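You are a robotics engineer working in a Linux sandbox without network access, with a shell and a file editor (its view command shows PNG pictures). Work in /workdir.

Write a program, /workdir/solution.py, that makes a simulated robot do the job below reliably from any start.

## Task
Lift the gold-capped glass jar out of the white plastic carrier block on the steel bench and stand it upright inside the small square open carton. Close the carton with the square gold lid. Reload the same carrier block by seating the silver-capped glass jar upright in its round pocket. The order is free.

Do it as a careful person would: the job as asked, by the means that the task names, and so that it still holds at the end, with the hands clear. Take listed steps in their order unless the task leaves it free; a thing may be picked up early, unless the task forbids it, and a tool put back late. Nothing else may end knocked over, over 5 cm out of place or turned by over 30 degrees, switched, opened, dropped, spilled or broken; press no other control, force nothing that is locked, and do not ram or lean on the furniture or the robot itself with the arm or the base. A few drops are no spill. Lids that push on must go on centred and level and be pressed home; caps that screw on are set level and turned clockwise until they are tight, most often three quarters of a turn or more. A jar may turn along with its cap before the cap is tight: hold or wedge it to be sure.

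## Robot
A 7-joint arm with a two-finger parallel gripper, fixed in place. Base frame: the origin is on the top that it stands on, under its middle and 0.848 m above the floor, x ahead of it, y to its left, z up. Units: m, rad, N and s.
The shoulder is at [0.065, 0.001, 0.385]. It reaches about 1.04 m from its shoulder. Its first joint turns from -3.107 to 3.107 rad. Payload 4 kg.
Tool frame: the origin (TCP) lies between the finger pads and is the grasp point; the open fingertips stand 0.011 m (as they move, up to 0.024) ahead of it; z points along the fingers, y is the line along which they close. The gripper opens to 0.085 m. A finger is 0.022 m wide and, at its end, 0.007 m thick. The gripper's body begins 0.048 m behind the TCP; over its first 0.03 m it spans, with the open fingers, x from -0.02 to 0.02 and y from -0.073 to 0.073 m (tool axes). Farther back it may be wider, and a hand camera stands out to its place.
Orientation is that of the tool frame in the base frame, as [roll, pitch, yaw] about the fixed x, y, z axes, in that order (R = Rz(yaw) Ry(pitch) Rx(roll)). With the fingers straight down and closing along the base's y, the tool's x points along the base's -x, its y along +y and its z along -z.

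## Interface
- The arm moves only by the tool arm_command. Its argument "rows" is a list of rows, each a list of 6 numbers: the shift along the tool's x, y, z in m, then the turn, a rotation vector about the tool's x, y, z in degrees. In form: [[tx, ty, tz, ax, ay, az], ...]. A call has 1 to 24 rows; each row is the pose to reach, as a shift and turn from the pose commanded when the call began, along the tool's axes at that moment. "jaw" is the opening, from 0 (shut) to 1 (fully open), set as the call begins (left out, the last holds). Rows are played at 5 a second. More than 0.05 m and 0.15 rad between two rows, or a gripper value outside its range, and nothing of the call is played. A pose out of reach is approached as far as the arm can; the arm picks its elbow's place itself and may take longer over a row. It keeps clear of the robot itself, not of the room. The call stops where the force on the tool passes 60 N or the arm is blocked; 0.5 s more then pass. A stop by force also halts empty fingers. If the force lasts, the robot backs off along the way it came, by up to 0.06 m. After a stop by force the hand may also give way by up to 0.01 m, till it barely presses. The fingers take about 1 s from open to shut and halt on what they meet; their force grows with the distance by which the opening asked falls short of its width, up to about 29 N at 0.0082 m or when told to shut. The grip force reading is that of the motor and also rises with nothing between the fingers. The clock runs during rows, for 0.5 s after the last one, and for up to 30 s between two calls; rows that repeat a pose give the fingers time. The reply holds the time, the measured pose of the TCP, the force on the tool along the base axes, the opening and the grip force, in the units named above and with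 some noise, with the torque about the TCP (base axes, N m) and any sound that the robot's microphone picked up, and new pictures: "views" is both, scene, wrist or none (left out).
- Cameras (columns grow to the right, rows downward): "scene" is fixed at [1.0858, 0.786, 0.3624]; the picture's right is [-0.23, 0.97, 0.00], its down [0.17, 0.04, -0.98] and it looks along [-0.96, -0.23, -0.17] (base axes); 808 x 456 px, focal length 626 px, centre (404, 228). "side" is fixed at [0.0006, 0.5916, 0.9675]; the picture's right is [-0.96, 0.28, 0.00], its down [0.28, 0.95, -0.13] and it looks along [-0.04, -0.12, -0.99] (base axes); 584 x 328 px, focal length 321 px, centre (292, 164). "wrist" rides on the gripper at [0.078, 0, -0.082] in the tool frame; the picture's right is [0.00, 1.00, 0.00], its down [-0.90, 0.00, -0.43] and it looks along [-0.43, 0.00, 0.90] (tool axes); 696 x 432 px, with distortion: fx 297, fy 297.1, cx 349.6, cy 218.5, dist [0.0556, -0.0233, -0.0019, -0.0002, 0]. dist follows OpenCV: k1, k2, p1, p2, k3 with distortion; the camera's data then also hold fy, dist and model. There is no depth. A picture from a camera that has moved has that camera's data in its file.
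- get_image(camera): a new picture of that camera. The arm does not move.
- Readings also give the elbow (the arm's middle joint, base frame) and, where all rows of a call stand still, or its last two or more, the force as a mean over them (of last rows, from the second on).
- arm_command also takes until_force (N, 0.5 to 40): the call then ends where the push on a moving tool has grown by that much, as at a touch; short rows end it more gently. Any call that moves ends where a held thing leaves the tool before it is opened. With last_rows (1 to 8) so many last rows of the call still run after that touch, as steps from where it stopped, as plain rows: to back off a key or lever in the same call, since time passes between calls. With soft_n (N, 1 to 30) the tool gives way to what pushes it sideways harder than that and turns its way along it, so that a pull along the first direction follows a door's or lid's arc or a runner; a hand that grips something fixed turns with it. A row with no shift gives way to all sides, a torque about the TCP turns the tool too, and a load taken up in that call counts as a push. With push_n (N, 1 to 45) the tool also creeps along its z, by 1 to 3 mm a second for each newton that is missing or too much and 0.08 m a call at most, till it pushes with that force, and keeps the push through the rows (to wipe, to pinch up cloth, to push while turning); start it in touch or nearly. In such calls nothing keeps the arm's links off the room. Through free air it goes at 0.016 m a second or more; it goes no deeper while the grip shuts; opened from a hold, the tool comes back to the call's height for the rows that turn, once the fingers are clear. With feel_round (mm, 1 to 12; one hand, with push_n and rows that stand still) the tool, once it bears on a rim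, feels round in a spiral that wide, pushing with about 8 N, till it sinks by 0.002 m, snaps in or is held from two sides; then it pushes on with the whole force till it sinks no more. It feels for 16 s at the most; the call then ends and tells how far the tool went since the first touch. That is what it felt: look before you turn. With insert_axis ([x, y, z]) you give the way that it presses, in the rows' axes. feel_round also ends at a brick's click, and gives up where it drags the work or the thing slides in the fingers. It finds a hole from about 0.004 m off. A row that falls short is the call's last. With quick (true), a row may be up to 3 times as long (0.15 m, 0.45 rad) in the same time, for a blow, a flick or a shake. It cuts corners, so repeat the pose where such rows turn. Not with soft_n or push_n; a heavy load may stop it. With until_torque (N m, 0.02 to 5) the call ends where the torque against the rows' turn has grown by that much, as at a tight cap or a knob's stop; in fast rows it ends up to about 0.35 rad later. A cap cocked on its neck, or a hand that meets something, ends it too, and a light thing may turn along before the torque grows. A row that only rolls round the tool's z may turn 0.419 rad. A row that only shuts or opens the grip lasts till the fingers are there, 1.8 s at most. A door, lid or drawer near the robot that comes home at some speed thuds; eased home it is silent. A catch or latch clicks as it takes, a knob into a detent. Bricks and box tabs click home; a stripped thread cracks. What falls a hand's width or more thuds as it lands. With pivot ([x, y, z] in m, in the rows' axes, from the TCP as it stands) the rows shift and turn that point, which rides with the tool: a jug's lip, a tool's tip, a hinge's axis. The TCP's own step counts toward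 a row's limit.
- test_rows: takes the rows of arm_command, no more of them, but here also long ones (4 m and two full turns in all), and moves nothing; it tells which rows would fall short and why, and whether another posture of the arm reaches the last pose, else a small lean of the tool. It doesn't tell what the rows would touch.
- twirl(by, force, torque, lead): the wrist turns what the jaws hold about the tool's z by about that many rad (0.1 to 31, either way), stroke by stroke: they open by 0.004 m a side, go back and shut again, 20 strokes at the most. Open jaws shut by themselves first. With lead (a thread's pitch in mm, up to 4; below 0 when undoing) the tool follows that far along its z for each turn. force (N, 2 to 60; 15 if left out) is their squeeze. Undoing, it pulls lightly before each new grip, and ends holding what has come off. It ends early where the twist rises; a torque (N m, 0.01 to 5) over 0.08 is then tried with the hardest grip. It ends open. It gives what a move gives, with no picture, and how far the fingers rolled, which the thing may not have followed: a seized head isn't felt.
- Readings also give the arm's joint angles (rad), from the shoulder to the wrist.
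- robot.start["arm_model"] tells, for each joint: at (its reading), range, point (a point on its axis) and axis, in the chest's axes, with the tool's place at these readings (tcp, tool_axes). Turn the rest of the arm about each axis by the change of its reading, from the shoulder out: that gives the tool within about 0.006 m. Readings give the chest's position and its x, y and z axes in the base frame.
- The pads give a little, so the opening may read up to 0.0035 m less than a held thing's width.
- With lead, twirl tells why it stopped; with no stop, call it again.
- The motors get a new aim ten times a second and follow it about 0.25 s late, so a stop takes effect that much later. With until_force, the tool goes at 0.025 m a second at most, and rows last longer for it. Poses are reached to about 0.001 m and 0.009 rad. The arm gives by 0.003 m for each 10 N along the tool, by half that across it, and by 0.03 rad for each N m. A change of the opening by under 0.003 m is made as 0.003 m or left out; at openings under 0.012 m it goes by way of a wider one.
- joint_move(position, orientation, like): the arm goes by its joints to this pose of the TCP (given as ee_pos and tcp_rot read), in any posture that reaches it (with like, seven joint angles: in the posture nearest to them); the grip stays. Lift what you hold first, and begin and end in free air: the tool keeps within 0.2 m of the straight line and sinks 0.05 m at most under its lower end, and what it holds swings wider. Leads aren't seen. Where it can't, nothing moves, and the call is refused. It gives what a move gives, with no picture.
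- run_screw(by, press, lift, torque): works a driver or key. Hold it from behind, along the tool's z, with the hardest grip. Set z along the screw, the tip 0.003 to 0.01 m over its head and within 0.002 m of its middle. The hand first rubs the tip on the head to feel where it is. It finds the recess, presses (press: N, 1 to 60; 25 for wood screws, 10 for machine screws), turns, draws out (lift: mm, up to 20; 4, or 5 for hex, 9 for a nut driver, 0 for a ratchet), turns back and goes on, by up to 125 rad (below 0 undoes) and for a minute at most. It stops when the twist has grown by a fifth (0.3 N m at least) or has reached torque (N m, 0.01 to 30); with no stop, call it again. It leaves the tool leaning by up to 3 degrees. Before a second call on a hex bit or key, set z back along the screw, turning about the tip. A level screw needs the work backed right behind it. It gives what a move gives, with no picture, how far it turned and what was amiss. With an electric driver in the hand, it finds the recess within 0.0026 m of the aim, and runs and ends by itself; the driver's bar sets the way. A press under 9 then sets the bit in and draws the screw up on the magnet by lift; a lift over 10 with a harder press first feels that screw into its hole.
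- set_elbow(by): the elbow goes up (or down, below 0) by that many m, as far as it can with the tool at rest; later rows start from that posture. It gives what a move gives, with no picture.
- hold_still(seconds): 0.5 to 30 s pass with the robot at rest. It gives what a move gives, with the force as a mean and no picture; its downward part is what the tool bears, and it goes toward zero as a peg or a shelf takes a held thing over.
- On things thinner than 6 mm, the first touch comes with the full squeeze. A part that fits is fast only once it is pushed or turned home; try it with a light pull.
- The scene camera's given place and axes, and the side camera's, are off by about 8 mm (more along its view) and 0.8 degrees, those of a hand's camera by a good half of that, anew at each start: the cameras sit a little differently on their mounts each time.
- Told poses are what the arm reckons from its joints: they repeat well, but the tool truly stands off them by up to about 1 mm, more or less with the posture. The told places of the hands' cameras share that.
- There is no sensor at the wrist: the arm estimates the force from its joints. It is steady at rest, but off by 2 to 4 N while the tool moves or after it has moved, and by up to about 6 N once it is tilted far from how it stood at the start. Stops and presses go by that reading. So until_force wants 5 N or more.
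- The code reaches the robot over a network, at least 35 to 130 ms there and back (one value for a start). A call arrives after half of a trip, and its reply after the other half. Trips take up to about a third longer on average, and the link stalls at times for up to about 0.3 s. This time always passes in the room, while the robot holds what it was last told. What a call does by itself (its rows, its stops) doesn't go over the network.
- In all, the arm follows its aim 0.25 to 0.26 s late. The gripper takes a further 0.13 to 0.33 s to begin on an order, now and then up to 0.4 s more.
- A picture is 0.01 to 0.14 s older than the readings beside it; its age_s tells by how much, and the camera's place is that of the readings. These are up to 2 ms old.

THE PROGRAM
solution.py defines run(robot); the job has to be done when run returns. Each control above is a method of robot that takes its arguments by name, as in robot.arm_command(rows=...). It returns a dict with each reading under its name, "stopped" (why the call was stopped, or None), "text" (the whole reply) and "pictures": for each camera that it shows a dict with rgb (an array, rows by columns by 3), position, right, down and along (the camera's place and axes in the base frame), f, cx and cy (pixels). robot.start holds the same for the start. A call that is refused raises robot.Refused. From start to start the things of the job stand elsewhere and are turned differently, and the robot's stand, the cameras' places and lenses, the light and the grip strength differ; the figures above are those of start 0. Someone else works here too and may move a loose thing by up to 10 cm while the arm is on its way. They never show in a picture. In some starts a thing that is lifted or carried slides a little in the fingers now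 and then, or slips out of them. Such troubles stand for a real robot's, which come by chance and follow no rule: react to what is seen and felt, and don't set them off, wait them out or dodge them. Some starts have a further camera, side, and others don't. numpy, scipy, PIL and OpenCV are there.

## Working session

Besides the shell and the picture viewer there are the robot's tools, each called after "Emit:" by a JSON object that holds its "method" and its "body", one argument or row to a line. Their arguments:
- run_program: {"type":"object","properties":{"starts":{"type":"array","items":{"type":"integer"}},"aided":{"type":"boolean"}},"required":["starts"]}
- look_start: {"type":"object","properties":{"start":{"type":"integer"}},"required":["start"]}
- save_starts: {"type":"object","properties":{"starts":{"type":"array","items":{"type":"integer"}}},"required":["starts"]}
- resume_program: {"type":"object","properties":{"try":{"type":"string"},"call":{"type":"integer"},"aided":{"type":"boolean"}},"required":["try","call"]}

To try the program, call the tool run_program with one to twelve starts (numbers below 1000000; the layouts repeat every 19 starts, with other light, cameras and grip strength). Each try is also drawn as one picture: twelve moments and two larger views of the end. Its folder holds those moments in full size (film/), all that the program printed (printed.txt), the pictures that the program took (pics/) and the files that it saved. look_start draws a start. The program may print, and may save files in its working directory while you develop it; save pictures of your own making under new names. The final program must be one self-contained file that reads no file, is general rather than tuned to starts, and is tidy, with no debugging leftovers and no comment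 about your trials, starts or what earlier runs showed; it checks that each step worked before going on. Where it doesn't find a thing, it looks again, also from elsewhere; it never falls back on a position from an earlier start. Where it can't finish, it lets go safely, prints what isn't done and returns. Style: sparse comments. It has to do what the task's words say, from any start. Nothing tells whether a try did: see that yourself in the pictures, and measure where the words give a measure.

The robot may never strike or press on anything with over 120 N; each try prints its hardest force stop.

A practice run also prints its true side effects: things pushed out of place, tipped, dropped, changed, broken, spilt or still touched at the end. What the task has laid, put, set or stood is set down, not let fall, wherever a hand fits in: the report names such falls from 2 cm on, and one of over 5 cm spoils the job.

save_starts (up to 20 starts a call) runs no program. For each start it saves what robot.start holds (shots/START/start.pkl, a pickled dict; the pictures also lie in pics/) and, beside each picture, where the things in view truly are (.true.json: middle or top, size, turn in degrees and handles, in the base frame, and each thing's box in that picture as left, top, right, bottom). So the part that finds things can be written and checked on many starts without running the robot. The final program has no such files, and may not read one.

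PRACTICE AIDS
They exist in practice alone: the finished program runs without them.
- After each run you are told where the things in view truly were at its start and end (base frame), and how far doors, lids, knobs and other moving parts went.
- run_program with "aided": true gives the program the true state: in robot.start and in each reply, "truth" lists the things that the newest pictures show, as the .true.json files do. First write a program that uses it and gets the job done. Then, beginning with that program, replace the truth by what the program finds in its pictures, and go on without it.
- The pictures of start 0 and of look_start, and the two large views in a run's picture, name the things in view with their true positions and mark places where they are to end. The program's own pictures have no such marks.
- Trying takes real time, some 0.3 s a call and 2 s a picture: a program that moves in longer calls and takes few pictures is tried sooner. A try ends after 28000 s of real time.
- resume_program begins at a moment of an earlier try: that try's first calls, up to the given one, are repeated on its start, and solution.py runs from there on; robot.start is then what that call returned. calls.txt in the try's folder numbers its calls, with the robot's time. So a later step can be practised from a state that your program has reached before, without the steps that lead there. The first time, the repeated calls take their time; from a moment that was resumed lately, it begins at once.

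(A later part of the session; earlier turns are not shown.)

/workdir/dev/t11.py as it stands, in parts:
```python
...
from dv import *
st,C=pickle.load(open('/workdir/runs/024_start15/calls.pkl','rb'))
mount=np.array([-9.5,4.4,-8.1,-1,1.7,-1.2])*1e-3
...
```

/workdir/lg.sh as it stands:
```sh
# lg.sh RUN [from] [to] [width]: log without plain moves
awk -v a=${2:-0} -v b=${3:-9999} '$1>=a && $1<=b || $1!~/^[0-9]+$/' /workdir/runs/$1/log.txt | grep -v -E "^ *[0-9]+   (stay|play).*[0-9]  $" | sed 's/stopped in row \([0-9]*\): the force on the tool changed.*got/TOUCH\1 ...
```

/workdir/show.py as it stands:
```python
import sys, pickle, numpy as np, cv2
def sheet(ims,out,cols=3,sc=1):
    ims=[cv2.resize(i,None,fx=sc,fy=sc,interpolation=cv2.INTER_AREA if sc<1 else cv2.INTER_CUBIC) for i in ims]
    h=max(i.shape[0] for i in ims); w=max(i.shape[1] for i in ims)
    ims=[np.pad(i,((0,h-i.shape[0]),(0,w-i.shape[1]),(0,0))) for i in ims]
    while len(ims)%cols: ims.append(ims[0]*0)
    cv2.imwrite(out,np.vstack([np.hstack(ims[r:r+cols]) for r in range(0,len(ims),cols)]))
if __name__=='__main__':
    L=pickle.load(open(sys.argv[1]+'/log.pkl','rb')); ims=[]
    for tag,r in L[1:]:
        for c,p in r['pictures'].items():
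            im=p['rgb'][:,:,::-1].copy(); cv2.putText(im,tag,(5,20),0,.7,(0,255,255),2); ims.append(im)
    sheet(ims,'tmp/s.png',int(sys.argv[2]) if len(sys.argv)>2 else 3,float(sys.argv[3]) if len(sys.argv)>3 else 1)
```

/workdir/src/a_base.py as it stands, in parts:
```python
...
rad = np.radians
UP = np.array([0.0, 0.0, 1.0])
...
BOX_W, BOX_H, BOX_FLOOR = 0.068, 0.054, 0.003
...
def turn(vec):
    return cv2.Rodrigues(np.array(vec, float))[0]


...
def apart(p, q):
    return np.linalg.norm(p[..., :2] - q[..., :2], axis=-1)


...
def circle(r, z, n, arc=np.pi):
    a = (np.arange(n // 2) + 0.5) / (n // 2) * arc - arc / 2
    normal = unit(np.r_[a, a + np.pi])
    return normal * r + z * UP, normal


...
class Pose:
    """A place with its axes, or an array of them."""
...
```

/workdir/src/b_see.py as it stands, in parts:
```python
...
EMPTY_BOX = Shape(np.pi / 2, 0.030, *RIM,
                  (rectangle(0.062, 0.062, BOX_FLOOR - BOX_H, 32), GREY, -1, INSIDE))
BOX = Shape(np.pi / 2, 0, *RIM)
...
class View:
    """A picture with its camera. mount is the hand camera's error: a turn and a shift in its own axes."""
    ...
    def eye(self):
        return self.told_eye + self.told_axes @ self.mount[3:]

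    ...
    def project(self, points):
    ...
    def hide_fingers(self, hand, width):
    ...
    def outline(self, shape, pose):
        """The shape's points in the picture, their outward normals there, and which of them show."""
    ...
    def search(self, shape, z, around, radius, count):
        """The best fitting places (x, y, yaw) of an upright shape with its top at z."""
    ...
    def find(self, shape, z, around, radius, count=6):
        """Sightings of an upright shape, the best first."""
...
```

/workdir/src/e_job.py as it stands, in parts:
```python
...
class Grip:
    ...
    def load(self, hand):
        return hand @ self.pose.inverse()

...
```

```bash
cd /workdir && python3 - <<'E'
import pickle,glob,os,numpy as np
from scipy.spatial.transform import Rotation
rows=[]
for d in sorted(glob.glob('runs/*')):
    f=d+'/calls.pkl'
    if not os.path.exists(f) or d.endswith('027_start1'): continue
    try: st,C=pickle.load(open(f,'rb'))
    except Exception as e: continue
    for i,(n,k,r) in enumerate(C):
        if 'jaw' in k and .073<k['jaw']*.085<.0772 and r['ee_pos'][2]<.035:
            A=Rotation.from_euler('xyz',r['tcp_rot']).as_matrix()
            nxt=[]
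            for c in C[i:i+5]:
                if c is not C[i] and 'jaw' in c[1]: break
                nxt.append(c[2])
            print(d[5:],i+1,'ask %.2f'%(k['jaw']*85),'from %.1f'%(C[i-1][2]['width']*1e3),'tilt %2.0f'%np.degrees(np.arccos(-A[2,2])),' '.join('%.1f/%.1f'%(c['width']*1e3,c['gripper_force']) for c in nxt))
E
ls runs | head -40 | tr '\n' ' '; cat dev/x_lid.py
```

```text
012_start1 51 ask 75.60 from 79.0 tilt 45 76.8/1.7 76.8/1.5
013_start1 51 ask 75.60 from 79.0 tilt 45 76.8/1.4 76.8/0.8 76.8/1.3 76.8/0.9 76.8/1.7
013_start3 62 ask 75.60 from 79.2 tilt 50 76.8/1.3 76.8/1.1 76.8/1.5 76.8/1.1 76.8/1.3
013_start5 51 ask 75.60 from 79.2 tilt 15 77.0/1.2 77.0/1.3 77.0/0.9 77.0/1.1 77.0/1.0
015_start100 51 ask 75.60 from 79.9 tilt 15 77.0/1.1 77.0/1.7 77.0/1.1 77.0/2.1 77.0/1.9
015_start101 51 ask 75.60 from 79.4 tilt 55 76.8/0.5 76.8/1.1 76.8/1.2 76.8/1.2 76.8/1.4
015_start103 51 ask 75.60 from 79.1 tilt 60 73.2/25.5 75.6/0.1 75.9/0.1 75.9/0.0 75.9/0.0
015_start104 51 ask 75.60 from 79.2 tilt 15 72.1/22.1 79.2/0.0 76.0/0.1 76.0/0.0 76.0/0.0
015_start106 51 ask 75.60 from 79.2 tilt 15 76.8/1.2 76.8/1.2 76.8/1.1 76.8/1.0 76.8/1.6
015_start107 51 ask 75.60 from 79.1 tilt 25 74.1/22.7 84.9/0.0 75.9/0.1 75.9/0.1 75.9/0.1
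015_start108 52 ask 75.60 from 79.2 tilt  5 76.8/1.5 76.8/1.4 76.8/1.4 76.8/1.4 76.8/1.3
015_start109 51 ask 75.60 from 79.2 tilt 25 76.8/1.8 76.8/1.5 76.8/0.6 76.8/1.8 76.8/1.7
015_start111 51 ask 75.60 from 79.0 tilt 15 76.8/0.9 76.8/1.6 76.8/0.6 76.8/0.7 76.8/1.1
016_start107 6 ask 76.50 from 80.5 tilt 25 76.8/1.4 76.8/1.2 76.8/2.2 76.8/1.4 76.8/2.6
016_start107 15 ask 76.50 from 80.0 tilt 25 76.8/0.3 76.8/0.6 76.8/0.2 76.8/0.1 76.8/0.2
016_start107 24 ask 76.50 from 80.0 tilt 25 77.3/0.4 77.3/0.2 77.3/0.0 77.3/0.3 77.3/0.1
016_start107 33 ask 76.50 from 80.0 tilt 26 77.3/0.0 77.3/0.0 76.8/0.1 76.8/0.0 77.3/0.0
016_start107 42 ask 76.30 from 80.0 tilt 25 77.3/0.1 77.3/0.0 77.3/0.1 77.3/0.1 77.3/0.0
016_start107 51 ask 76.30 from 80.0 tilt 25 77.3/0.0 77.3/0.1 77.3/0.0 77.3/0.1 77.3/0.0
016_start107 60 ask 76.30 from 80.0 tilt 25 77.3/0.1 77.3/0.1 77.3/0.1 77.3/0.1 77.3/0.0
016_start107 69 ask 76.30 from 80.0 tilt 25 77.3/0.0 77.3/0.2 77.3/0.1 77.3/0.0 77.3/0.0
016_start107 78 ask 76.10 from 80.0 tilt 25 76.8/2.3 76.8/1.6 76.8/1.9 76.8/1.5 76.8/1.6
016_start107 87 ask 76.10 from 80.5 tilt 25 76.8/1.7 76.8/2.3 76.8/2.1 76.8/1.9 76.8/1.6
016_start107 96 ask 76.10 from 80.0 tilt 25 76.8/1.2 76.8/2.4 76.8/1.7 76.8/2.0 76.8/1.9
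016_start107 105 ask 76.10 from 80.5 tilt 25 76.8/1.6 76.8/0.8 76.8/1.1 76.8/1.3 76.8/1.3
016_start107 114 ask 76.00 from 80.5 tilt 25 76.8/1.3 76.8/1.6 76.8/1.0 76.8/0.7 76.8/1.6
016_start107 123 ask 76.00 from 80.0 tilt 25 76.8/1.8 76.8/2.1 76.8/2.4 76.8/2.1 76.8/2.1
016_start107 132 ask 76.00 from 80.5 tilt 25 76.8/0.9 76.8/1.1 76.8/1.3 76.8/1.1 76.8/1.3
016_start107 141 ask 76.00 from 80.5 tilt 25 76.8/1.5 76.8/1.6 76.8/1.6 76.8/1.5 76.8/1.3
016_start107 150 ask 75.90 from 80.0 tilt 25 76.8/1.8 76.8/1.2 76.8/2.5 76.8/2.0 76.8/2.3
016_start107 159 ask 75.90 from 80.5 tilt 25 76.8/1.8 76.8/1.7 76.8/2.3 76.8/1.9 76.8/1.3
016_start107 168 ask 75.90 from 80.0 tilt 25 76.8/2.1 76.8/2.1 76.8/2.2 76.8/1.7 76.8/1.9
016_start107 177 ask 75.90 from 80.5 tilt 25 76.8/1.8 76.8/1.3 76.8/1.4 76.8/1.5 76.8/1.7
016_start107 186 ask 75.80 from 80.0 tilt 25 76.8/2.1 76.8/1.5 76.8/2.0 76.8/2.1 76.8/2.4
016_start107 195 ask 75.80 from 80.5 tilt 25 76.8/2.1 76.8/1.7 76.8/1.3 76.8/1.4 76.8/1.2
016_start107 204 ask 75.80 from 80.0 tilt 25 76.8/2.0 76.8/2.3 76.8/2.7 76.8/2.3 76.8/2.7
016_start107 213 ask 75.80 from 80.5 tilt 25 76.8/0.9 76.8/0.6 76.8/1.1 76.8/1.5 76.8/1.7
016_start107 222 ask 75.70 from 80.0 tilt 25 76.8/1.9 76.8/2.4 76.8/2.6 76.8/2.0 76.8/2.5
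016_start107 231 ask 75.70 from 80.5 tilt 25 76.8/1.6 76.8/1.2 76.8/1.3 76.8/2.0 76.8/2.2
016_start107 240 ask 75.70 from 80.5 tilt 25 76.8/1.0 76.8/0.8 76.8/2.2 76.8/2.3 76.8/1.9
016_start107 249 ask 75.70 from 80.0 tilt 26 76.8/1.8 76.8/2.1 76.8/1.8 76.8/2.5 76.8/2.1
017_start103 6 ask 76.70 from 80.5 tilt 60 77.2/0.0 77.2/0.0 77.2/0.3 77.2/0.1 77.2/0.0
017_start103 15 ask 76.70 from 80.5 tilt 60 77.2/0.1 77.2/0.1 77.2/0.2 77.2/0.2 77.2/0.1
017_start103 24 ask 76.70 from 80.5 tilt 60 77.2/0.1 77.2/0.0 77.2/0.1 77.2/0.2 77.2/0.0
017_start103 33 ask 76.70 from 80.5 tilt 60 77.2/0.0 77.2/0.0 77.2/0.1 77.2/0.1 77.2/0.0
017_start103 42 ask 76.50 from 80.5 tilt 60 76.7/1.7 76.7/1.4 76.7/2.1 76.7/1.3 76.7/1.6
017_start103 51 ask 76.50 from 80.5 tilt 60 76.7/1.5 76.7/1.9 76.7/1.5 76.7/1.9 76.7/1.3
017_start103 60 ask 76.50 from 80.5 tilt 60 76.7/1.3 76.7/0.9 76.7/1.0 76.7/1.2 76.7/1.3
017_start103 69 ask 76.50 from 80.5 tilt 60 76.7/1.6 76.7/1.3 76.7/1.4 76.7/0.9 76.7/1.1
017_start103 78 ask 76.40 from 80.5 tilt 60 76.7/0.8 76.7/1.4 76.7/1.6 76.7/0.9 76.7/1.4
017_start103 87 ask 76.40 from 80.5 tilt 60 76.7/1.7 76.7/1.8 76.7/1.8 76.7/2.0 76.7/1.5
017_start103 96 ask 76.40 from 79.9 tilt 60 76.7/0.5 76.7/0.0 76.7/0.4 76.7/0.5 76.7/0.3
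017_start103 105 ask 76.40 from 79.9 tilt 61 77.2/0.4 77.2/0.1 77.2/0.2 77.2/0.1 76.7/0.5
017_start103 114 ask 76.30 from 79.9 tilt 60 77.2/0.0 77.2/0.2 77.2/0.0 77.2/0.0 77.2/0.0
017_start103 123 ask 76.30 from 79.9 tilt 60 77.2/0.0 77.2/0.0 77.2/0.0 77.2/0.1 77.2/0.2
017_start103 132 ask 76.30 from 79.9 tilt 60 77.2/0.1 77.2/0.1 77.2/0.0 77.2/0.1 77.2/0.1
017_start103 141 ask 76.30 from 79.9 tilt 61 77.2/0.3 77.2/0.5 77.2/0.1 77.2/0.0 77.2/0.1
017_start103 150 ask 76.20 from 79.9 tilt 60 76.7/1.4 76.7/1.9 76.7/2.5 76.7/1.4 76.7/1.9
017_start103 159 ask 76.20 from 80.5 tilt 60 76.7/1.1 76.7/1.2 76.7/1.4 76.7/1.5 76.7/1.9
017_start103 168 ask 76.20 from 79.9 tilt 61 76.7/0.3 76.7/0.4 76.7/0.6 76.7/0.2 76.7/0.7
017_start103 177 ask 76.20 from 79.9 tilt 60 76.7/2.0 76.7/2.6 76.7/2.4 76.7/2.1 76.7/1.7
017_start103 186 ask 76.10 from 80.5 tilt 61 76.7/1.2 76.7/1.1 76.7/2.2 76.7/0.9 76.7/1.2
017_start103 195 ask 76.10 from 80.5 tilt 61 76.7/1.3 76.7/0.7 76.7/1.3 76.7/1.2 76.7/1.6
017_start103 204 ask 76.10 from 80.5 tilt 61 76.7/2.3 76.7/2.1 76.7/1.5 76.7/1.1 76.7/1.8
017_start103 213 ask 76.10 from 80.5 tilt 61 76.7/1.6 76.7/2.1 76.7/1.4 76.7/1.8 76.7/1.7
018_start104 6 ask 76.70 from 80.4 tilt 15 77.2/0.0 77.2/0.1 77.2/0.0 77.2/0.1 77.2/0.1
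018_start104 15 ask 76.70 from 80.4 tilt 15 77.2/0.0 77.2/0.2 77.2/0.0 77.2/0.1 77.2/0.1
018_start104 24 ask 76.70 from 80.4 tilt 15 77.2/0.0 77.2/0.1 77.2/0.0 77.2/0.0 77.2/0.1
018_start104 33 ask 76.70 from 80.4 tilt 15 77.2/0.0 77.2/0.0 77.2/0.0 77.2/0.2 77.2/0.1
018_start104 42 ask 76.50 from 80.4 tilt 15 76.8/2.4 76.8/2.4 76.8/1.9 76.8/1.5 76.8/1.1
018_start104 51 ask 76.50 from 80.0 tilt 15 77.2/0.8 77.2/0.3 77.2/0.2 77.2/0.3 77.2/0.5
018_start104 60 ask 76.50 from 80.0 tilt 15 77.2/0.1 77.2/0.0 77.2/0.0 77.2/0.1 77.2/0.0
018_start104 69 ask 76.50 from 80.0 tilt 15 77.2/0.1 77.2/0.1 77.2/0.1 77.2/0.1 77.2/0.0
018_start104 78 ask 76.40 from 80.0 tilt 15 77.2/0.2 77.2/0.1 77.2/0.1 77.2/0.0 77.2/0.0
018_start104 87 ask 76.40 from 80.0 tilt 15 77.2/0.1 77.2/0.0 77.2/0.0 77.2/0.1 77.2/0.1
018_start104 96 ask 76.40 from 80.0 tilt 15 77.2/0.8 77.2/0.3 77.2/0.7 77.2/0.8 77.2/0.3
018_start104 105 ask 76.40 from 80.4 tilt 15 76.8/1.6 76.8/1.1 76.8/1.8 76.8/0.7 76.8/1.7
018_start104 114 ask 76.30 from 80.4 tilt 15 76.8/0.8 76.8/1.8 76.8/1.7 76.8/1.3 76.8/1.8
018_start104 123 ask 76.30 from 80.4 tilt 15 76.8/1.4 76.8/1.4 76.8/1.0 76.8/1.3 76.8/1.4
018_start104 132 ask 76.30 from 80.4 tilt 15 76.8/1.8 76.8/2.2 76.8/1.9 76.8/1.7 76.8/1.8
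018_start104 141 ask 76.30 from 80.4 tilt 15 76.8/0.8 76.8/1.4 76.8/1.6 76.8/1.1 76.8/1.1
018_start104 150 ask 76.20 from 80.4 tilt 15 76.8/0.9 76.8/1.3 76.8/0.1 76.8/1.1 76.8/1.5
018_start104 159 ask 76.20 from 80.4 tilt 15 76.8/1.6 76.8/1.3 76.8/1.6 76.8/1.5 76.8/1.6
018_start104 168 ask 76.20 from 80.0 tilt 15 76.8/0.7 76.8/0.6 76.8/0.4 76.8/0.2 76.8/0.0
018_start104 177 ask 76.20 from 80.0 tilt 15 77.2/0.2 77.2/0.7 77.2/0.3 77.2/0.6 77.2/0.4
018_start104 186 ask 76.10 from 80.0 tilt 15 76.8/2.0 76.8/2.3 76.8/2.0 76.8/2.4 76.8/1.9
018_start104 195 ask 76.10 from 80.4 tilt 15 76.8/1.8 76.8/1.3 76.8/1.9 76.8/0.9 76.8/1.1
018_start104 204 ask 76.10 from 80.4 tilt 15 76.8/1.2 76.8/1.9 76.8/1.4 76.8/1.7 76.8/1.6
018_start104 213 ask 76.10 from 80.4 tilt 15 76.8/0.8 76.8/1.2 76.8/1.0 76.8/1.5 76.8/1.6
023_start114 90 ask 76.30 from 80.3 tilt 10 76.8/1.2 76.8/1.4 76.8/0.6 76.8/1.0 76.8/1.4
023_start116 90 ask 76.30 from 80.0 tilt 20 77.2/0.0 77.2/0.1 77.2/0.0 77.2/0.0 77.2/0.1
023_start118 84 ask 76.30 from 80.4 tilt 50 76.8/2.3 76.8/1.9 76.8/2.3 76.8/1.5 76.8/1.2
023_start119 80 ask 76.30 from 79.9 tilt 15 76.7/1.7 76.7/1.2 76.7/1.2 76.7/1.7 76.7/1.7
023_start121 84 ask 76.30 from 80.5 tilt  5 76.7/1.3 76.7/1.3 76.7/1.3 76.7/1.5 76.7/1.0
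023_start124 87 ask 76.30 from 80.0 tilt  0 77.1/0.0 77.1/0.2 77.1/0.1 77.1/0.8 78.1/3.7
023_start125 93 ask 76.30 from 80.4 tilt 20 76.7/1.9 76.7/1.6 76.7/1.2 76.7/1.1 76.7/1.4
024_start1 76 ask 76.30 from 80.6 tilt 40 76.8/1.5 76.8/1.6 76.8/1.7 76.8/1.8 76.8/2.0
024_start4 64 ask 76.30 from 80.5 tilt 50 76.9/1.7 76.9/1.8 76.9/0.8 76.9/0.8 76.9/1.4
024_start6 65 ask 76.30 from 80.4 tilt 55 76.8/1.2 76.8/1.1 76.8/1.6 76.8/1.7 76.8/1.3
002_start0 003_start0 004_start0 005_start1 006_start1 007_start1 007_start7 008_start10 008_start11 008_start13 008_start29 008_start30 008_start32 008_start48 008_start51 008_start67 009_start1 010_start1 011_start0 011_start2 011_start4 011_start6 011_start7 011_start8 012_start1 013_start1 013_start3 013_start5 014_start5 015_start100 015_start101 015_start102 015_start103 015_start104 015_start105 015_start106 015_start107 015_start108 015_start109 015_start110 

def _work(self):
    arm = self.arm
    home = arm.pose
    self.look()
    s = self.view.find(LID, LID_H, arm.tcp, .03, 2)[0]
    self.lid.put(s.top, s.yaw)
    bias = grasp(s.top, home.az, home.tilt, LID_W, .013).p - home.p
    for ask in (.0767, .0765, .0764, .0763, .0762, .0761):
        row = []
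        for off, yaw in ((0, 0), (.001, 0), (-.001, .8), (0, -.8)):
            arm.jaw(JAW)
            self.look(); s = self.view.find(LID, LID_H, arm.tcp, .03, 2)[0]
            az = home.az + wrap(s.yaw - home.az, np.pi / 2)
            g = grasp(s.top, az + rad(yaw), home.tilt, LID_W, .013)
            arm.move(g.shifted(off * g.axes[:, 1] - bias), rest=1)
            arm.jaw(.0797); arm.jaw(ask); w, f = arm.width, arm.reply['gripper_force']
            try:
                arm.stay(2)
                arm.move(arm.pose.shifted(.012 * UP), step=.01, rest=1)
                self.look(); s2 = self.view.find(LID, LID_H + .012, arm.tcp, .03, 2)[0]
                up = s2.height - s.height
                arm.move(arm.pose.shifted(-.012 * UP), step=.01, rest=1)
            except Slipped:
                up = -1
            row.append('%.1f/%.1f/%d' % (w * 1e3, f, up * 1e3))
        print('%.1f' % (ask * 1e3), *row)
Job.work = _work
```

```bash
cd /workdir; grep locate runs/027_start1/log.txt | grep -E "\(0\.[89]" | cut -c1-130; sh lg.sh 027_start18 125 215 150 | grep -v "^ \["
```

```text
214   locate [(0.91, 1.0, [0.027, 0.7, -0.0], 179), (0.91, 0.3, [0.027, 0.7, 0.016], 1)]
325   locate [(0.9, 1.0, [0.091, 0.774, 0.001], 178), (0.9, 0.4, [0.091, 0.775, 0.017], 2)]
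410   locate [(0.91, 1.0, [0.178, 0.671, -0.001], 179), (0.91, 0.3, [0.178, 0.671, 0.015], 0)]
519   locate [(0.81, 1.0, [0.177, 0.668, 0.003], 177), (0.9, 0.3, [0.178, 0.67, 0.014], 0)]
629   locate [(0.89, 0.5, [0.178, 0.67, 0.017], 1), (0.9, 1.0, [0.179, 0.67, -0.002], 180)]
738   locate [(0.9, 0.4, [0.178, 0.67, 0.015], 1), (0.9, 1.0, [0.179, 0.67, -0.002], 180)]
825   locate [(0.78, 0.5, [0.058, 0.7, 0.021], 6), (0.9, 1.0, [0.058, 0.701, -0.001], 179)]
925   locate [(0.89, 0.3, [0.059, 0.702, 0.015], 1), (0.89, 1.0, [0.059, 0.702, -0.001], 179)]
1034   locate [(0.89, 0.3, [0.059, 0.702, 0.015], 1), (0.89, 1.0, [0.059, 0.702, -0.002], 180)]
1143   locate [(0.9, 1.0, [0.06, 0.703, -0.001], 179), (0.9, 0.3, [0.059, 0.703, 0.015], 1)]
1252   locate [(0.89, 0.4, [0.059, 0.702, 0.017], 2), (0.9, 1.0, [0.06, 0.703, -0.001], 179)]
1361   locate [(0.9, 1.0, [0.06, 0.702, -0.0], 178), (0.9, 0.3, [0.059, 0.703, 0.015], 1)]
1470   locate [(0.89, 0.4, [0.06, 0.703, 0.017], 2), (0.9, 1.0, [0.061, 0.703, -0.001], 179)]
1579   locate [(0.9, 0.3, [0.061, 0.704, 0.015], 1), (0.9, 1.0, [0.061, 0.703, -0.001], 179)]
129   follow 5 [ 0.8941 -0.0317  0.1343] [-0.03  1.21  0.04  0.78 -0.06  0.63  0.03] 0.03 208.0
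130   play [ 0.894  -0.032   0.1351] [0.3295 0.1246 0.6712] [0.2, 0.2, -0.8] 0.0853 0.1 
131 spot carton 0.012 [([0.975, -0.035], 0.98, 1.0, 1.0)]
131 travel False [0.   0.03] 0.0
137   follow 6 [ 0.9741 -0.0343  0.1147] [ 0.24  1.48  0.34  0.62  0.96  0.48 -1.62] 0.11 221.1
138   play [ 0.9743 -0.0345  0.085 ] [0.2418 0.0257 0.6237] [2.3, 3.3, -1.3] 0.0853 0.0 
139 spot carton 0.012 [([0.9741, -0.0344], 0.94, 0.74, 0.1)]
140   play [ 0.9743 -0.0345  0.125 ] [-0.5582 -0.4743 -0.4763] [2.0, 2.2, -1.2] 0.0853 0.1 
140 travel True [0. 0.] 0.0
141   play [ 0.9571 -0.0243  0.125 ] [0.5388 0.6148 0.8237] [3.8, 2.3, 0.4] 0.0853 0.1 
142 spot carton 0.012 [([0.9745, -0.0345], 0.93, 1.0, -0.3)]
142 spot carton 0.13 [([0.9745, -0.0345], 0.93, 1.0, -0.3), ([1.0196, 0.0122], 0.36, 0.69, -0.2)]
142 travel True [0. 0.] 0.0
143   play [ 0.9399 -0.0141  0.265 ] [ 0.1358 -0.6962 -0.0763] [3.1, 2.7, 0.0] 0.0853 0.1 
144 spot carton 0.012 [([0.9745, -0.0347], 0.95, 1.0, -1.1)]
144 spot carton 0.15 [([0.9745, -0.0347], 0.95, 1.0, -1.1), ([0.9239, 0.0131], 0.54, 0.46, -0.1)]
144 SETBACK the carton is not where it was
145   play [ 0.9399 -0.0141  0.295 ] [-0.1642  0.4038 -2.0763] [1.7, 3.3, -0.7] 0.0853 0.0 
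146   play [ 0.9399 -0.0141  0.47  ] [-0.1642 -0.4962  0.6   ] [3.1, 1.2, -0.2] 0.0853 0.1 
150   follow 4 [ 0.552  -0.0568  0.4695] [ 0.01  0.14 -0.04  1.62  0.32  0.99 -0.7 ] 0.05 244.7
156   follow 5 [ 0.5504 -0.2592  0.4696] [-0.68  0.29 -0.04  1.42 -0.31  1.04  0.74] 0.01 253.9
161   follow 4 [ 0.6958 -0.1542  0.4704] [-0.14  0.49  0.06  1.12  0.1   1.05 -0.28] 0.02 262.4
162 rank 0.05400000000000005 [(0.74, 2, [0.974, -0.035]), (0.57, 2, [0.96, -0.328]), (0.54, 3, [0.894, -0.328])]
162 travel False [0. 0.] 0.0
165   follow 3 [ 0.8821 -0.0694  0.1922] [-0.21  1.17 -0.09  0.69 -0.24  0.84  0.67] 0.01 271.9
166   play [ 0.882  -0.0688  0.1927] [-0.9206  0.2508  0.7685] [-0.5, 0.8, 0.5] 0.0853 0.1 
167 spot carton 0.012 [([0.9752, -0.035], 0.97, 1.0, 0.1)]
167 mount [-0.165   7.3251  2.706   0.6741 -3.7324  1.4884] [('lid', ([ 0.7405, -0.2573,  0.016 ]), 42.0), ('carton', ([ 0.9752, -0.0349,  0.054 ]), 4
168   jaw 0.085 0.0853 0.1
168 travel False [0. 0.] 0.0
170   follow 2 [ 0.8935 -0.0318  0.1352] [-0.03  1.21  0.03  0.79 -0.04  0.62  0.02] 0.01 278.9
171   play [ 0.8938 -0.0318  0.1351] [-0.2712 -0.3183  0.0712] [-0.2, 1.4, -1.9] 0.0853 0.1 
172 spot carton 0.012 [([0.9748, -0.0348], 0.98, 1.0, 0.6)]
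172 travel False [0.   0.03] 0.0
178   follow 6 [ 0.9735 -0.0345  0.1151] [ 0.24  1.48  0.34  0.63  0.99  0.48 -1.65] 0.07 292.0
179   play [ 0.9741 -0.0344  0.085 ] [-0.1869  0.5638  0.0237] [1.6, 3.7, 0.9] 0.0853 0.0 
180 spot carton 0.012 [([0.9743, -0.0342], 0.93, 0.76, -0.3)]
181   play [ 0.9741 -0.0344  0.125 ] [-0.0869 -0.5362 -0.3763] [2.5, 1.9, -0.3] 0.0853 0.0 
181 travel True [0. 0.] 0.0
182   play [ 0.9569 -0.0242  0.125 ] [ 0.3174 -0.1348  0.0237] [2.3, 3.3, -0.7] 0.0853 0.0 
183 spot carton 0.012 [([0.9745, -0.0347], 0.92, 1.0, -0.7)]
183 spot carton 0.13 [([0.9745, -0.0347], 0.92, 1.0, -0.7), ([1.0213, 0.0104], 0.36, 0.7, -0.0)]
183 travel True [0. 0.] 0.0
184   play [ 0.9397 -0.014   0.265 ] [ 0.2217 -0.3334 -0.0763] [2.4, 2.5, -1.2] 0.0853 0.2 
185 spot carton 0.012 [([0.9747, -0.0348], 0.97, 1.0, -0.9)]
185 spot carton 0.15 [([0.9747, -0.0348], 0.97, 1.0, -0.9), ([0.9244, 0.0136], 0.55, 0.46, -0.1)]
185 SETBACK the carton is not where it was
186   play [ 0.9397 -0.014   0.295 ] [ 0.3217  1.1666 -0.3763] [2.2, 3.4, -1.0] 0.0853 0.1 
187   play [ 0.9397 -0.014   0.47  ] [ 0.2217 -0.0334  0.6   ] [1.4, 2.8, -1.0] 0.0853 0.1 
191   follow 4 [ 0.5512 -0.0569  0.4701] [ 0.04  0.14  0.    1.62  0.31  0.99 -0.7 ] 0.01 317.1
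197   follow 5 [ 0.5499 -0.2594  0.4703] [-0.68  0.29 -0.05  1.42 -0.31  1.05  0.73] 0.01 326.6
202   follow 4 [ 0.6967 -0.1542  0.4705] [-0.15  0.5   0.06  1.11  0.1   1.07 -0.28] 0.02 333.9
203 rank 0.05400000000000005 [(0.62, 1, [0.976, -0.035]), (0.56, 2, [0.96, -0.327]), (0.55, 3, [0.894, -0.327])]
203 travel False [0. 0.] 0.0
207   follow 4 [ 0.8789 -0.0866  0.1834] [-0.3   1.18 -0.14  0.75 -0.39  0.79  0.97] 0.0 344.5
208   play [ 0.879  -0.0865  0.1837] [-0.1     0.0772  0.3473] [-1.0, 1.7, 0.0] 0.0853 0.2 
209 spot carton 0.012 [([0.9757, -0.0348], 0.98, 1.0, -0.1)]
209 mount [-0.786   7.0921  2.4858  0.6098 -4.0045  1.4945] [('lid', ([ 0.7405, -0.2573,  0.016 ]), 42.0), ('carton', ([ 0.9756, -0.0349,  0.054 ]), 4
210   jaw 0.085 0.0853 0.0
210 travel False [0. 0.] 0.0
213   follow 3 [ 0.8939 -0.0317  0.1352] [-0.02  1.21  0.05  0.78 -0.07  0.63  0.04] 0.02 353.3
214   play [ 0.8942 -0.0318  0.1351] [ 0.0948 -0.6203  0.1712] [-1.6, 1.2, 0.7] 0.0853 0.0 
215 spot carton 0.012 [([0.9751, -0.0348], 0.98, 1.0, 0.9)]
215 travel False [0.   0.02] 0.0
```

```bash
cd /workdir && cat > dev/dv.py <<'E'
import sys,pickle,time; sys.path[:0]=['/workdir/src','/workdir']
import builtins; builtins.note=lambda *a:None
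from e_job import *
from show import sheet
np.set_printoptions(precision=4,suppress=True,linewidth=200)
def hand_of(r): return Pose(r['ee_pos'],Rotation.from_euler('xyz',r['tcp_rot']).as_matrix())
def load(run): return pickle.load(open(f'/workdir/runs/{run}/calls.pkl','rb'))
def mount_of(run):
    import re
    l=[x for x in open(f'/workdir/runs/{run}/log.txt') if ' mount ' in x]
    return np.array(re.search(r'mount \[([^\]]*)\]',l[0]).group(1).split(),float)/1e3 if l else np.zeros(6)
def mkview(r,mount=None):
    v=View(r['pictures']['wrist'],mount); v.hide_fingers(hand_of(r),r['width']); return v
def draw(im,v,shape,pose,col=(0,0,255),k=1):
    uv,n,sh,seen=v.outline(shape,pose)
    for p in uv[seen]: cv2.circle(im,tuple(np.round((p+.5)*k-.5).astype(int)),0 if k==1 else 1,col,-1)
def base(v,k=1):
    im=v.picture['rgb'][:,:,::-1].copy(); im[v.free<.5]=im[v.free<.5]*.6+[60,0,60]
    return cv2.resize(im,None,fx=k,fy=k,interpolation=cv2.INTER_CUBIC)
def tr(r,name):
    for t in r.get('truth',[]):
        if t['name']==name: return np.array(t.get('centre',t.get('top'))),rad(t.get('yaw',0))
E
cat > dev/t15.py <<'E'
from dv import *
def tw(s):
    t=s.view.find(BOX,s.z,s.top,.075,5)
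    return [(round(x.score,2),round(x.share,2),np.round(((x.top-s.top)@turn(s.yaw*UP))[:2]*1e3).astype(int).tolist()) for x in t if x.score>.4 and apart(x.top,s.top)>.03]
for run,idx,c in (('027_start18',[139,142,144,131],(.9745,-.0345)),('027_start1',[152,154,239,44],(.04,.854))):
    st,C=load(run); m=mount_of(run)
    for i in idx:
        v=mkview(C[i-1][2],m); s=v.find(BOX,BOX_H,np.array(c),.012,2)[0]; print(run,i,round(s.score,2),round((s.height-s.z)*1e3,1),tw(s))
for run in ('024_start15','027_start1'):
  st,C=load(run); m=mount_of(run)
  for i,c in enumerate(C[:330]):
    if c[2].get('pictures'):
        v=mkview(c[2],m); uv=v.project(np.array([.33,.88,.05]))
        if 60<uv[0]<640 and 40<uv[1]<380 and v.eye[2]<.42:
          for sh in (BOX,EMPTY_BOX):
            f=[s for s in v.find(sh,BOX_H,np.array([.35,.88]),.1,6) if s.score>.55 and s.share>.6]
            for s in f[:1]: print(run,i+1,'eye z %.2f'%v.eye[2],sh is BOX,round(s.score,2),round((s.height-s.z)*1e3,1),tw(s))
E
cd dev && python3 t15.py
```

```text
027_start18 139 0.94 -0.4 [(0.75, np.float64(0.26), [-65, 2])]
027_start18 142 0.93 -0.7 [(0.69, np.float64(0.35), [-65, 5]), (0.62, np.float64(0.35), [2, 66])]
027_start18 144 0.95 -1.6 [(0.54, np.float64(0.46), [-2, 70])]
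027_start18 131 0.98 0.6 []
027_start1 152 0.98 -0.6 []
027_start1 154 0.98 -1.4 []
027_start1 239 0.98 -0.7 [(0.45, np.float64(1.0), [-4, -66])]
027_start1 44 0.96 -1.3 []
024_start15 14 eye z 0.27 True 0.87 -6.3 [(0.66, np.float64(1.0), [46, 0]), (0.63, np.float64(1.0), [60, 0]), (0.76, np.float64(0.57), [3, -66])]
024_start15 14 eye z 0.27 False 0.77 -6.3 [(0.66, np.float64(1.0), [46, 0]), (0.62, np.float64(1.0), [60, 0]), (0.76, np.float64(0.57), [3, -66])]
024_start15 20 eye z 0.29 True 0.85 -7.9 [(0.85, np.float64(0.73), [-62, 1]), (0.71, np.float64(1.0), [2, -63]), (0.58, np.float64(1.0), [63, 0]), (0.51, np.float64(0.89), [-41, 0])]
024_start15 20 eye z 0.29 False 0.74 -7.9 [(0.85, np.float64(0.73), [-62, 1]), (0.71, np.float64(1.0), [2, -63]), (0.58, np.float64(1.0), [63, 0]), (0.51, np.float64(0.89), [-41, 0])]
024_start15 23 eye z 0.30 True 0.89 -6.0 [(0.88, np.float64(1.0), [-62, 0]), (0.73, np.float64(1.0), [0, -61]), (0.68, np.float64(1.0), [0, -50]), (0.45, np.float64(1.0), [-63, -28])]
024_start15 23 eye z 0.30 False 0.78 -6.0 [(0.88, np.float64(1.0), [-62, 0]), (0.73, np.float64(1.0), [0, -61]), (0.72, np.float64(1.0), [0, -47]), (0.45, np.float64(1.0), [-63, -28])]
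024_start15 47 eye z 0.24 True 0.72 -6.6 [(0.72, np.float64(1.0), [57, 0]), (0.48, np.float64(0.89), [-7, -63])]
024_start15 47 eye z 0.24 False 0.66 -5.9 [(0.79, np.float64(1.0), [0, 63]), (0.63, np.float64(0.91), [-67, 2]), (0.56, np.float64(1.0), [0, -46]), (0.49, np.float64(1.0), [-5, -65])]
024_start15 50 eye z 0.38 True 0.96 -2.2 [(0.95, np.float64(1.0), [0, 64]), (0.89, np.float64(1.0), [64, 0]), (0.72, np.float64(1.0), [0, 48]), (0.4, np.float64(1.0), [-64, 2])]
024_start15 50 eye z 0.38 False 0.84 -0.3 [(0.96, np.float64(1.0), [0, -64]), (0.84, np.float64(1.0), [64, 1])]
024_start15 53 eye z 0.24 True 0.6 0.9 [(0.51, np.float64(1.0), [65, -3])]
024_start15 57 eye z 0.20 True 0.66 -0.5 [(0.56, np.float64(1.0), [65, 1]), (0.62, np.float64(0.7), [-55, 1]), (0.75, np.float64(0.47), [40, -59])]
024_start15 57 eye z 0.20 False 0.57 -0.4 [(0.56, np.float64(1.0), [65, 1]), (0.62, np.float64(0.7), [-55, 1]), (0.76, np.float64(0.47), [40, -59])]
024_start15 61 eye z 0.24 True 0.77 -6.3 [(0.72, np.float64(1.0), [63, 0]), (0.49, np.float64(0.94), [0, -63]), (0.45, np.float64(1.0), [62, -15])]
024_start15 61 eye z 0.24 False 0.69 -6.3 [(0.72, np.float64(1.0), [63, 0]), (0.49, np.float64(0.94), [0, -63]), (0.45, np.float64(1.0), [62, -15])]
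024_start15 64 eye z 0.38 True 0.96 -2.5 [(0.94, np.float64(1.0), [0, 64]), (0.85, np.float64(1.0), [64, 0]), (0.72, np.float64(1.0), [0, 49]), (0.71, np.float64(1.0), [0, 47])]
024_start15 64 eye z 0.38 False 0.84 -0.2 [(0.96, np.float64(1.0), [1, -64]), (0.86, np.float64(1.0), [63, 0])]
024_start15 67 eye z 0.24 True 0.59 0.8 [(0.56, np.float64(1.0), [2, -60]), (0.77, np.float64(0.38), [-58, -43])]
024_start15 71 eye z 0.20 True 0.68 -0.7 [(0.59, np.float64(1.0), [65, 3]), (0.61, np.float64(0.68), [-58, 2]), (0.75, np.float64(0.46), [40, -57])]
024_start15 71 eye z 0.20 False 0.57 -0.8 [(0.59, np.float64(1.0), [65, 3]), (0.64, np.float64(0.68), [-56, 1]), (0.75, np.float64(0.46), [40, -57])]
024_start15 75 eye z 0.24 True 0.81 -6.1 [(0.73, np.float64(1.0), [63, 1]), (0.54, np.float64(0.93), [3, -64])]
024_start15 75 eye z 0.24 False 0.72 -6.2 [(0.73, np.float64(1.0), [63, 1]), (0.54, np.float64(0.93), [3, -64])]
024_start15 78 eye z 0.38 True 0.96 -2.3 [(0.94, np.float64(1.0), [0, 64]), (0.86, np.float64(1.0), [64, 0]), (0.72, np.float64(1.0), [0, 49]), (0.46, np.float64(1.0), [25, 64])]
024_start15 78 eye z 0.38 False 0.84 -0.5 [(0.96, np.float64(1.0), [0, -64]), (0.84, np.float64(1.0), [64, 0]), (0.56, np.float64(1.0), [63, -17])]
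024_start15 81 eye z 0.24 True 0.6 0.2 [(0.55, np.float64(1.0), [65, -2]), (0.54, np.float64(0.97), [60, -3])]
024_start15 85 eye z 0.20 True 0.69 -0.3 [(0.58, np.float64(1.0), [65, 5]), (0.8, np.float64(0.45), [40, -55]), (0.53, np.float64(0.65), [-55, 1])]
024_start15 85 eye z 0.20 False 0.59 -0.4 [(0.58, np.float64(1.0), [65, 5]), (0.82, np.float64(0.44), [40, -55]), (0.54, np.float64(0.66), [-54, 0])]
024_start15 89 eye z 0.24 True 0.77 -5.7 [(0.72, np.float64(1.0), [63, 1]), (0.45, np.float64(0.87), [3, -64]), (0.44, np.float64(1.0), [62, -14])]
024_start15 89 eye z 0.24 False 0.69 -5.7 [(0.72, np.float64(1.0), [63, 1]), (0.45, np.float64(0.87), [3, -64]), (0.44, np.float64(1.0), [62, -15])]
024_start15 92 eye z 0.38 True 0.94 0.5 [(0.94, np.float64(1.0), [-64, -1]), (0.82, np.float64(1.0), [1, -64]), (0.48, np.float64(1.0), [-19, -64])]
024_start15 92 eye z 0.38 False 0.85 0.5 [(0.94, np.float64(1.0), [-64, -1]), (0.82, np.float64(1.0), [1, -64]), (0.48, np.float64(1.0), [-19, -64])]
024_start15 95 eye z 0.24 True 0.63 -0.8 [(0.55, np.float64(1.0), [65, 3])]
024_start15 95 eye z 0.24 False 0.58 -0.8 [(0.55, np.float64(1.0), [65, 3])]
024_start15 99 eye z 0.20 True 0.67 -1.5 [(0.59, np.float64(1.0), [65, 2]), (0.65, np.float64(0.68), [-57, 2]), (0.45, np.float64(1.0), [58, 1])]
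024_start15 99 eye z 0.20 False 0.58 -1.4 [(0.59, np.float64(1.0), [65, 2]), (0.65, np.float64(0.68), [-57, 2]), (0.45, np.float64(1.0), [58, 1])]
024_start15 104 eye z 0.24 True 0.66 -3.0 [(0.76, np.float64(1.0), [0, 59]), (0.61, np.float64(1.0), [0, -64]), (0.55, np.float64(0.96), [-67, 1]), (0.47, np.float64(1.0), [-20, 60])]
024_start15 104 eye z 0.24 False 0.61 -3.0 [(0.76, np.float64(1.0), [0, 59]), (0.62, np.float64(1.0), [0, -64]), (0.53, np.float64(0.96), [-67, 1]), (0.46, np.float64(1.0), [-20, 60])]
024_start15 107 eye z 0.38 True 0.9 0.2 [(0.91, np.float64(1.0), [2, -64]), (0.85, np.float64(1.0), [2, -64]), (0.8, np.float64(1.0), [63, 1]), (0.76, np.float64(1.0), [64, 1])]
024_start15 107 eye z 0.38 False 0.81 0.3 [(0.85, np.float64(1.0), [3, -64]), (0.76, np.float64(1.0), [64, 2])]
024_start15 110 eye z 0.24 True 0.75 -3.4 [(0.67, np.float64(1.0), [59, 0]), (0.64, np.float64(1.0), [-6, -64])]
024_start15 110 eye z 0.24 False 0.72 -3.3 [(0.67, np.float64(1.0), [59, 0]), (0.64, np.float64(1.0), [-5, -64])]
024_start15 113 eye z 0.38 True 0.89 0.3 [(0.88, np.float64(1.0), [0, -63]), (0.84, np.float64(1.0), [2, -63]), (0.75, np.float64(1.0), [64, 1]), (0.75, np.float64(1.0), [64, 1])]
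024_start15 113 eye z 0.38 False 0.84 0.3 [(0.88, np.float64(1.0), [0, -63]), (0.86, np.float64(1.0), [2, -63]), (0.75, np.float64(1.0), [64, 1]), (0.75, np.float64(1.0), [64, 1])]
027_start1 154 eye z 0.34 True 0.77 -0.7 [(0.94, np.float64(0.5), [65, 0]), (0.82, np.float64(0.43), [3, -65]), (0.54, np.float64(0.6), [53, 0])]
027_start1 154 eye z 0.34 False 0.71 -0.9 [(0.94, np.float64(0.5), [65, 0]), (0.82, np.float64(0.43), [3, -65]), (0.54, np.float64(0.6), [53, 0])]
027_start1 241 eye z 0.34 True 0.74 -0.4 [(0.97, np.float64(0.39), [65, 0]), (0.94, np.float64(0.29), [3, -65]), (0.94, np.float64(0.29), [3, -65]), (0.47, np.float64(0.46), [53, 0])]
027_start1 241 eye z 0.34 False 0.68 -0.4 [(0.97, np.float64(0.39), [65, 0]), (0.94, np.float64(0.29), [3, -65]), (0.94, np.float64(0.29), [3, -65]), (0.47, np.float64(0.46), [53, 0])]
027_start1 275 eye z 0.27 True 0.78 -1.4 [(0.6, np.float64(1.0), [0, -64]), (0.98, np.float64(0.45), [65, 0])]
027_start1 275 eye z 0.27 False 0.78 -1.4 [(0.6, np.float64(1.0), [0, -64]), (0.98, np.float64(0.45), [65, 0])]
```

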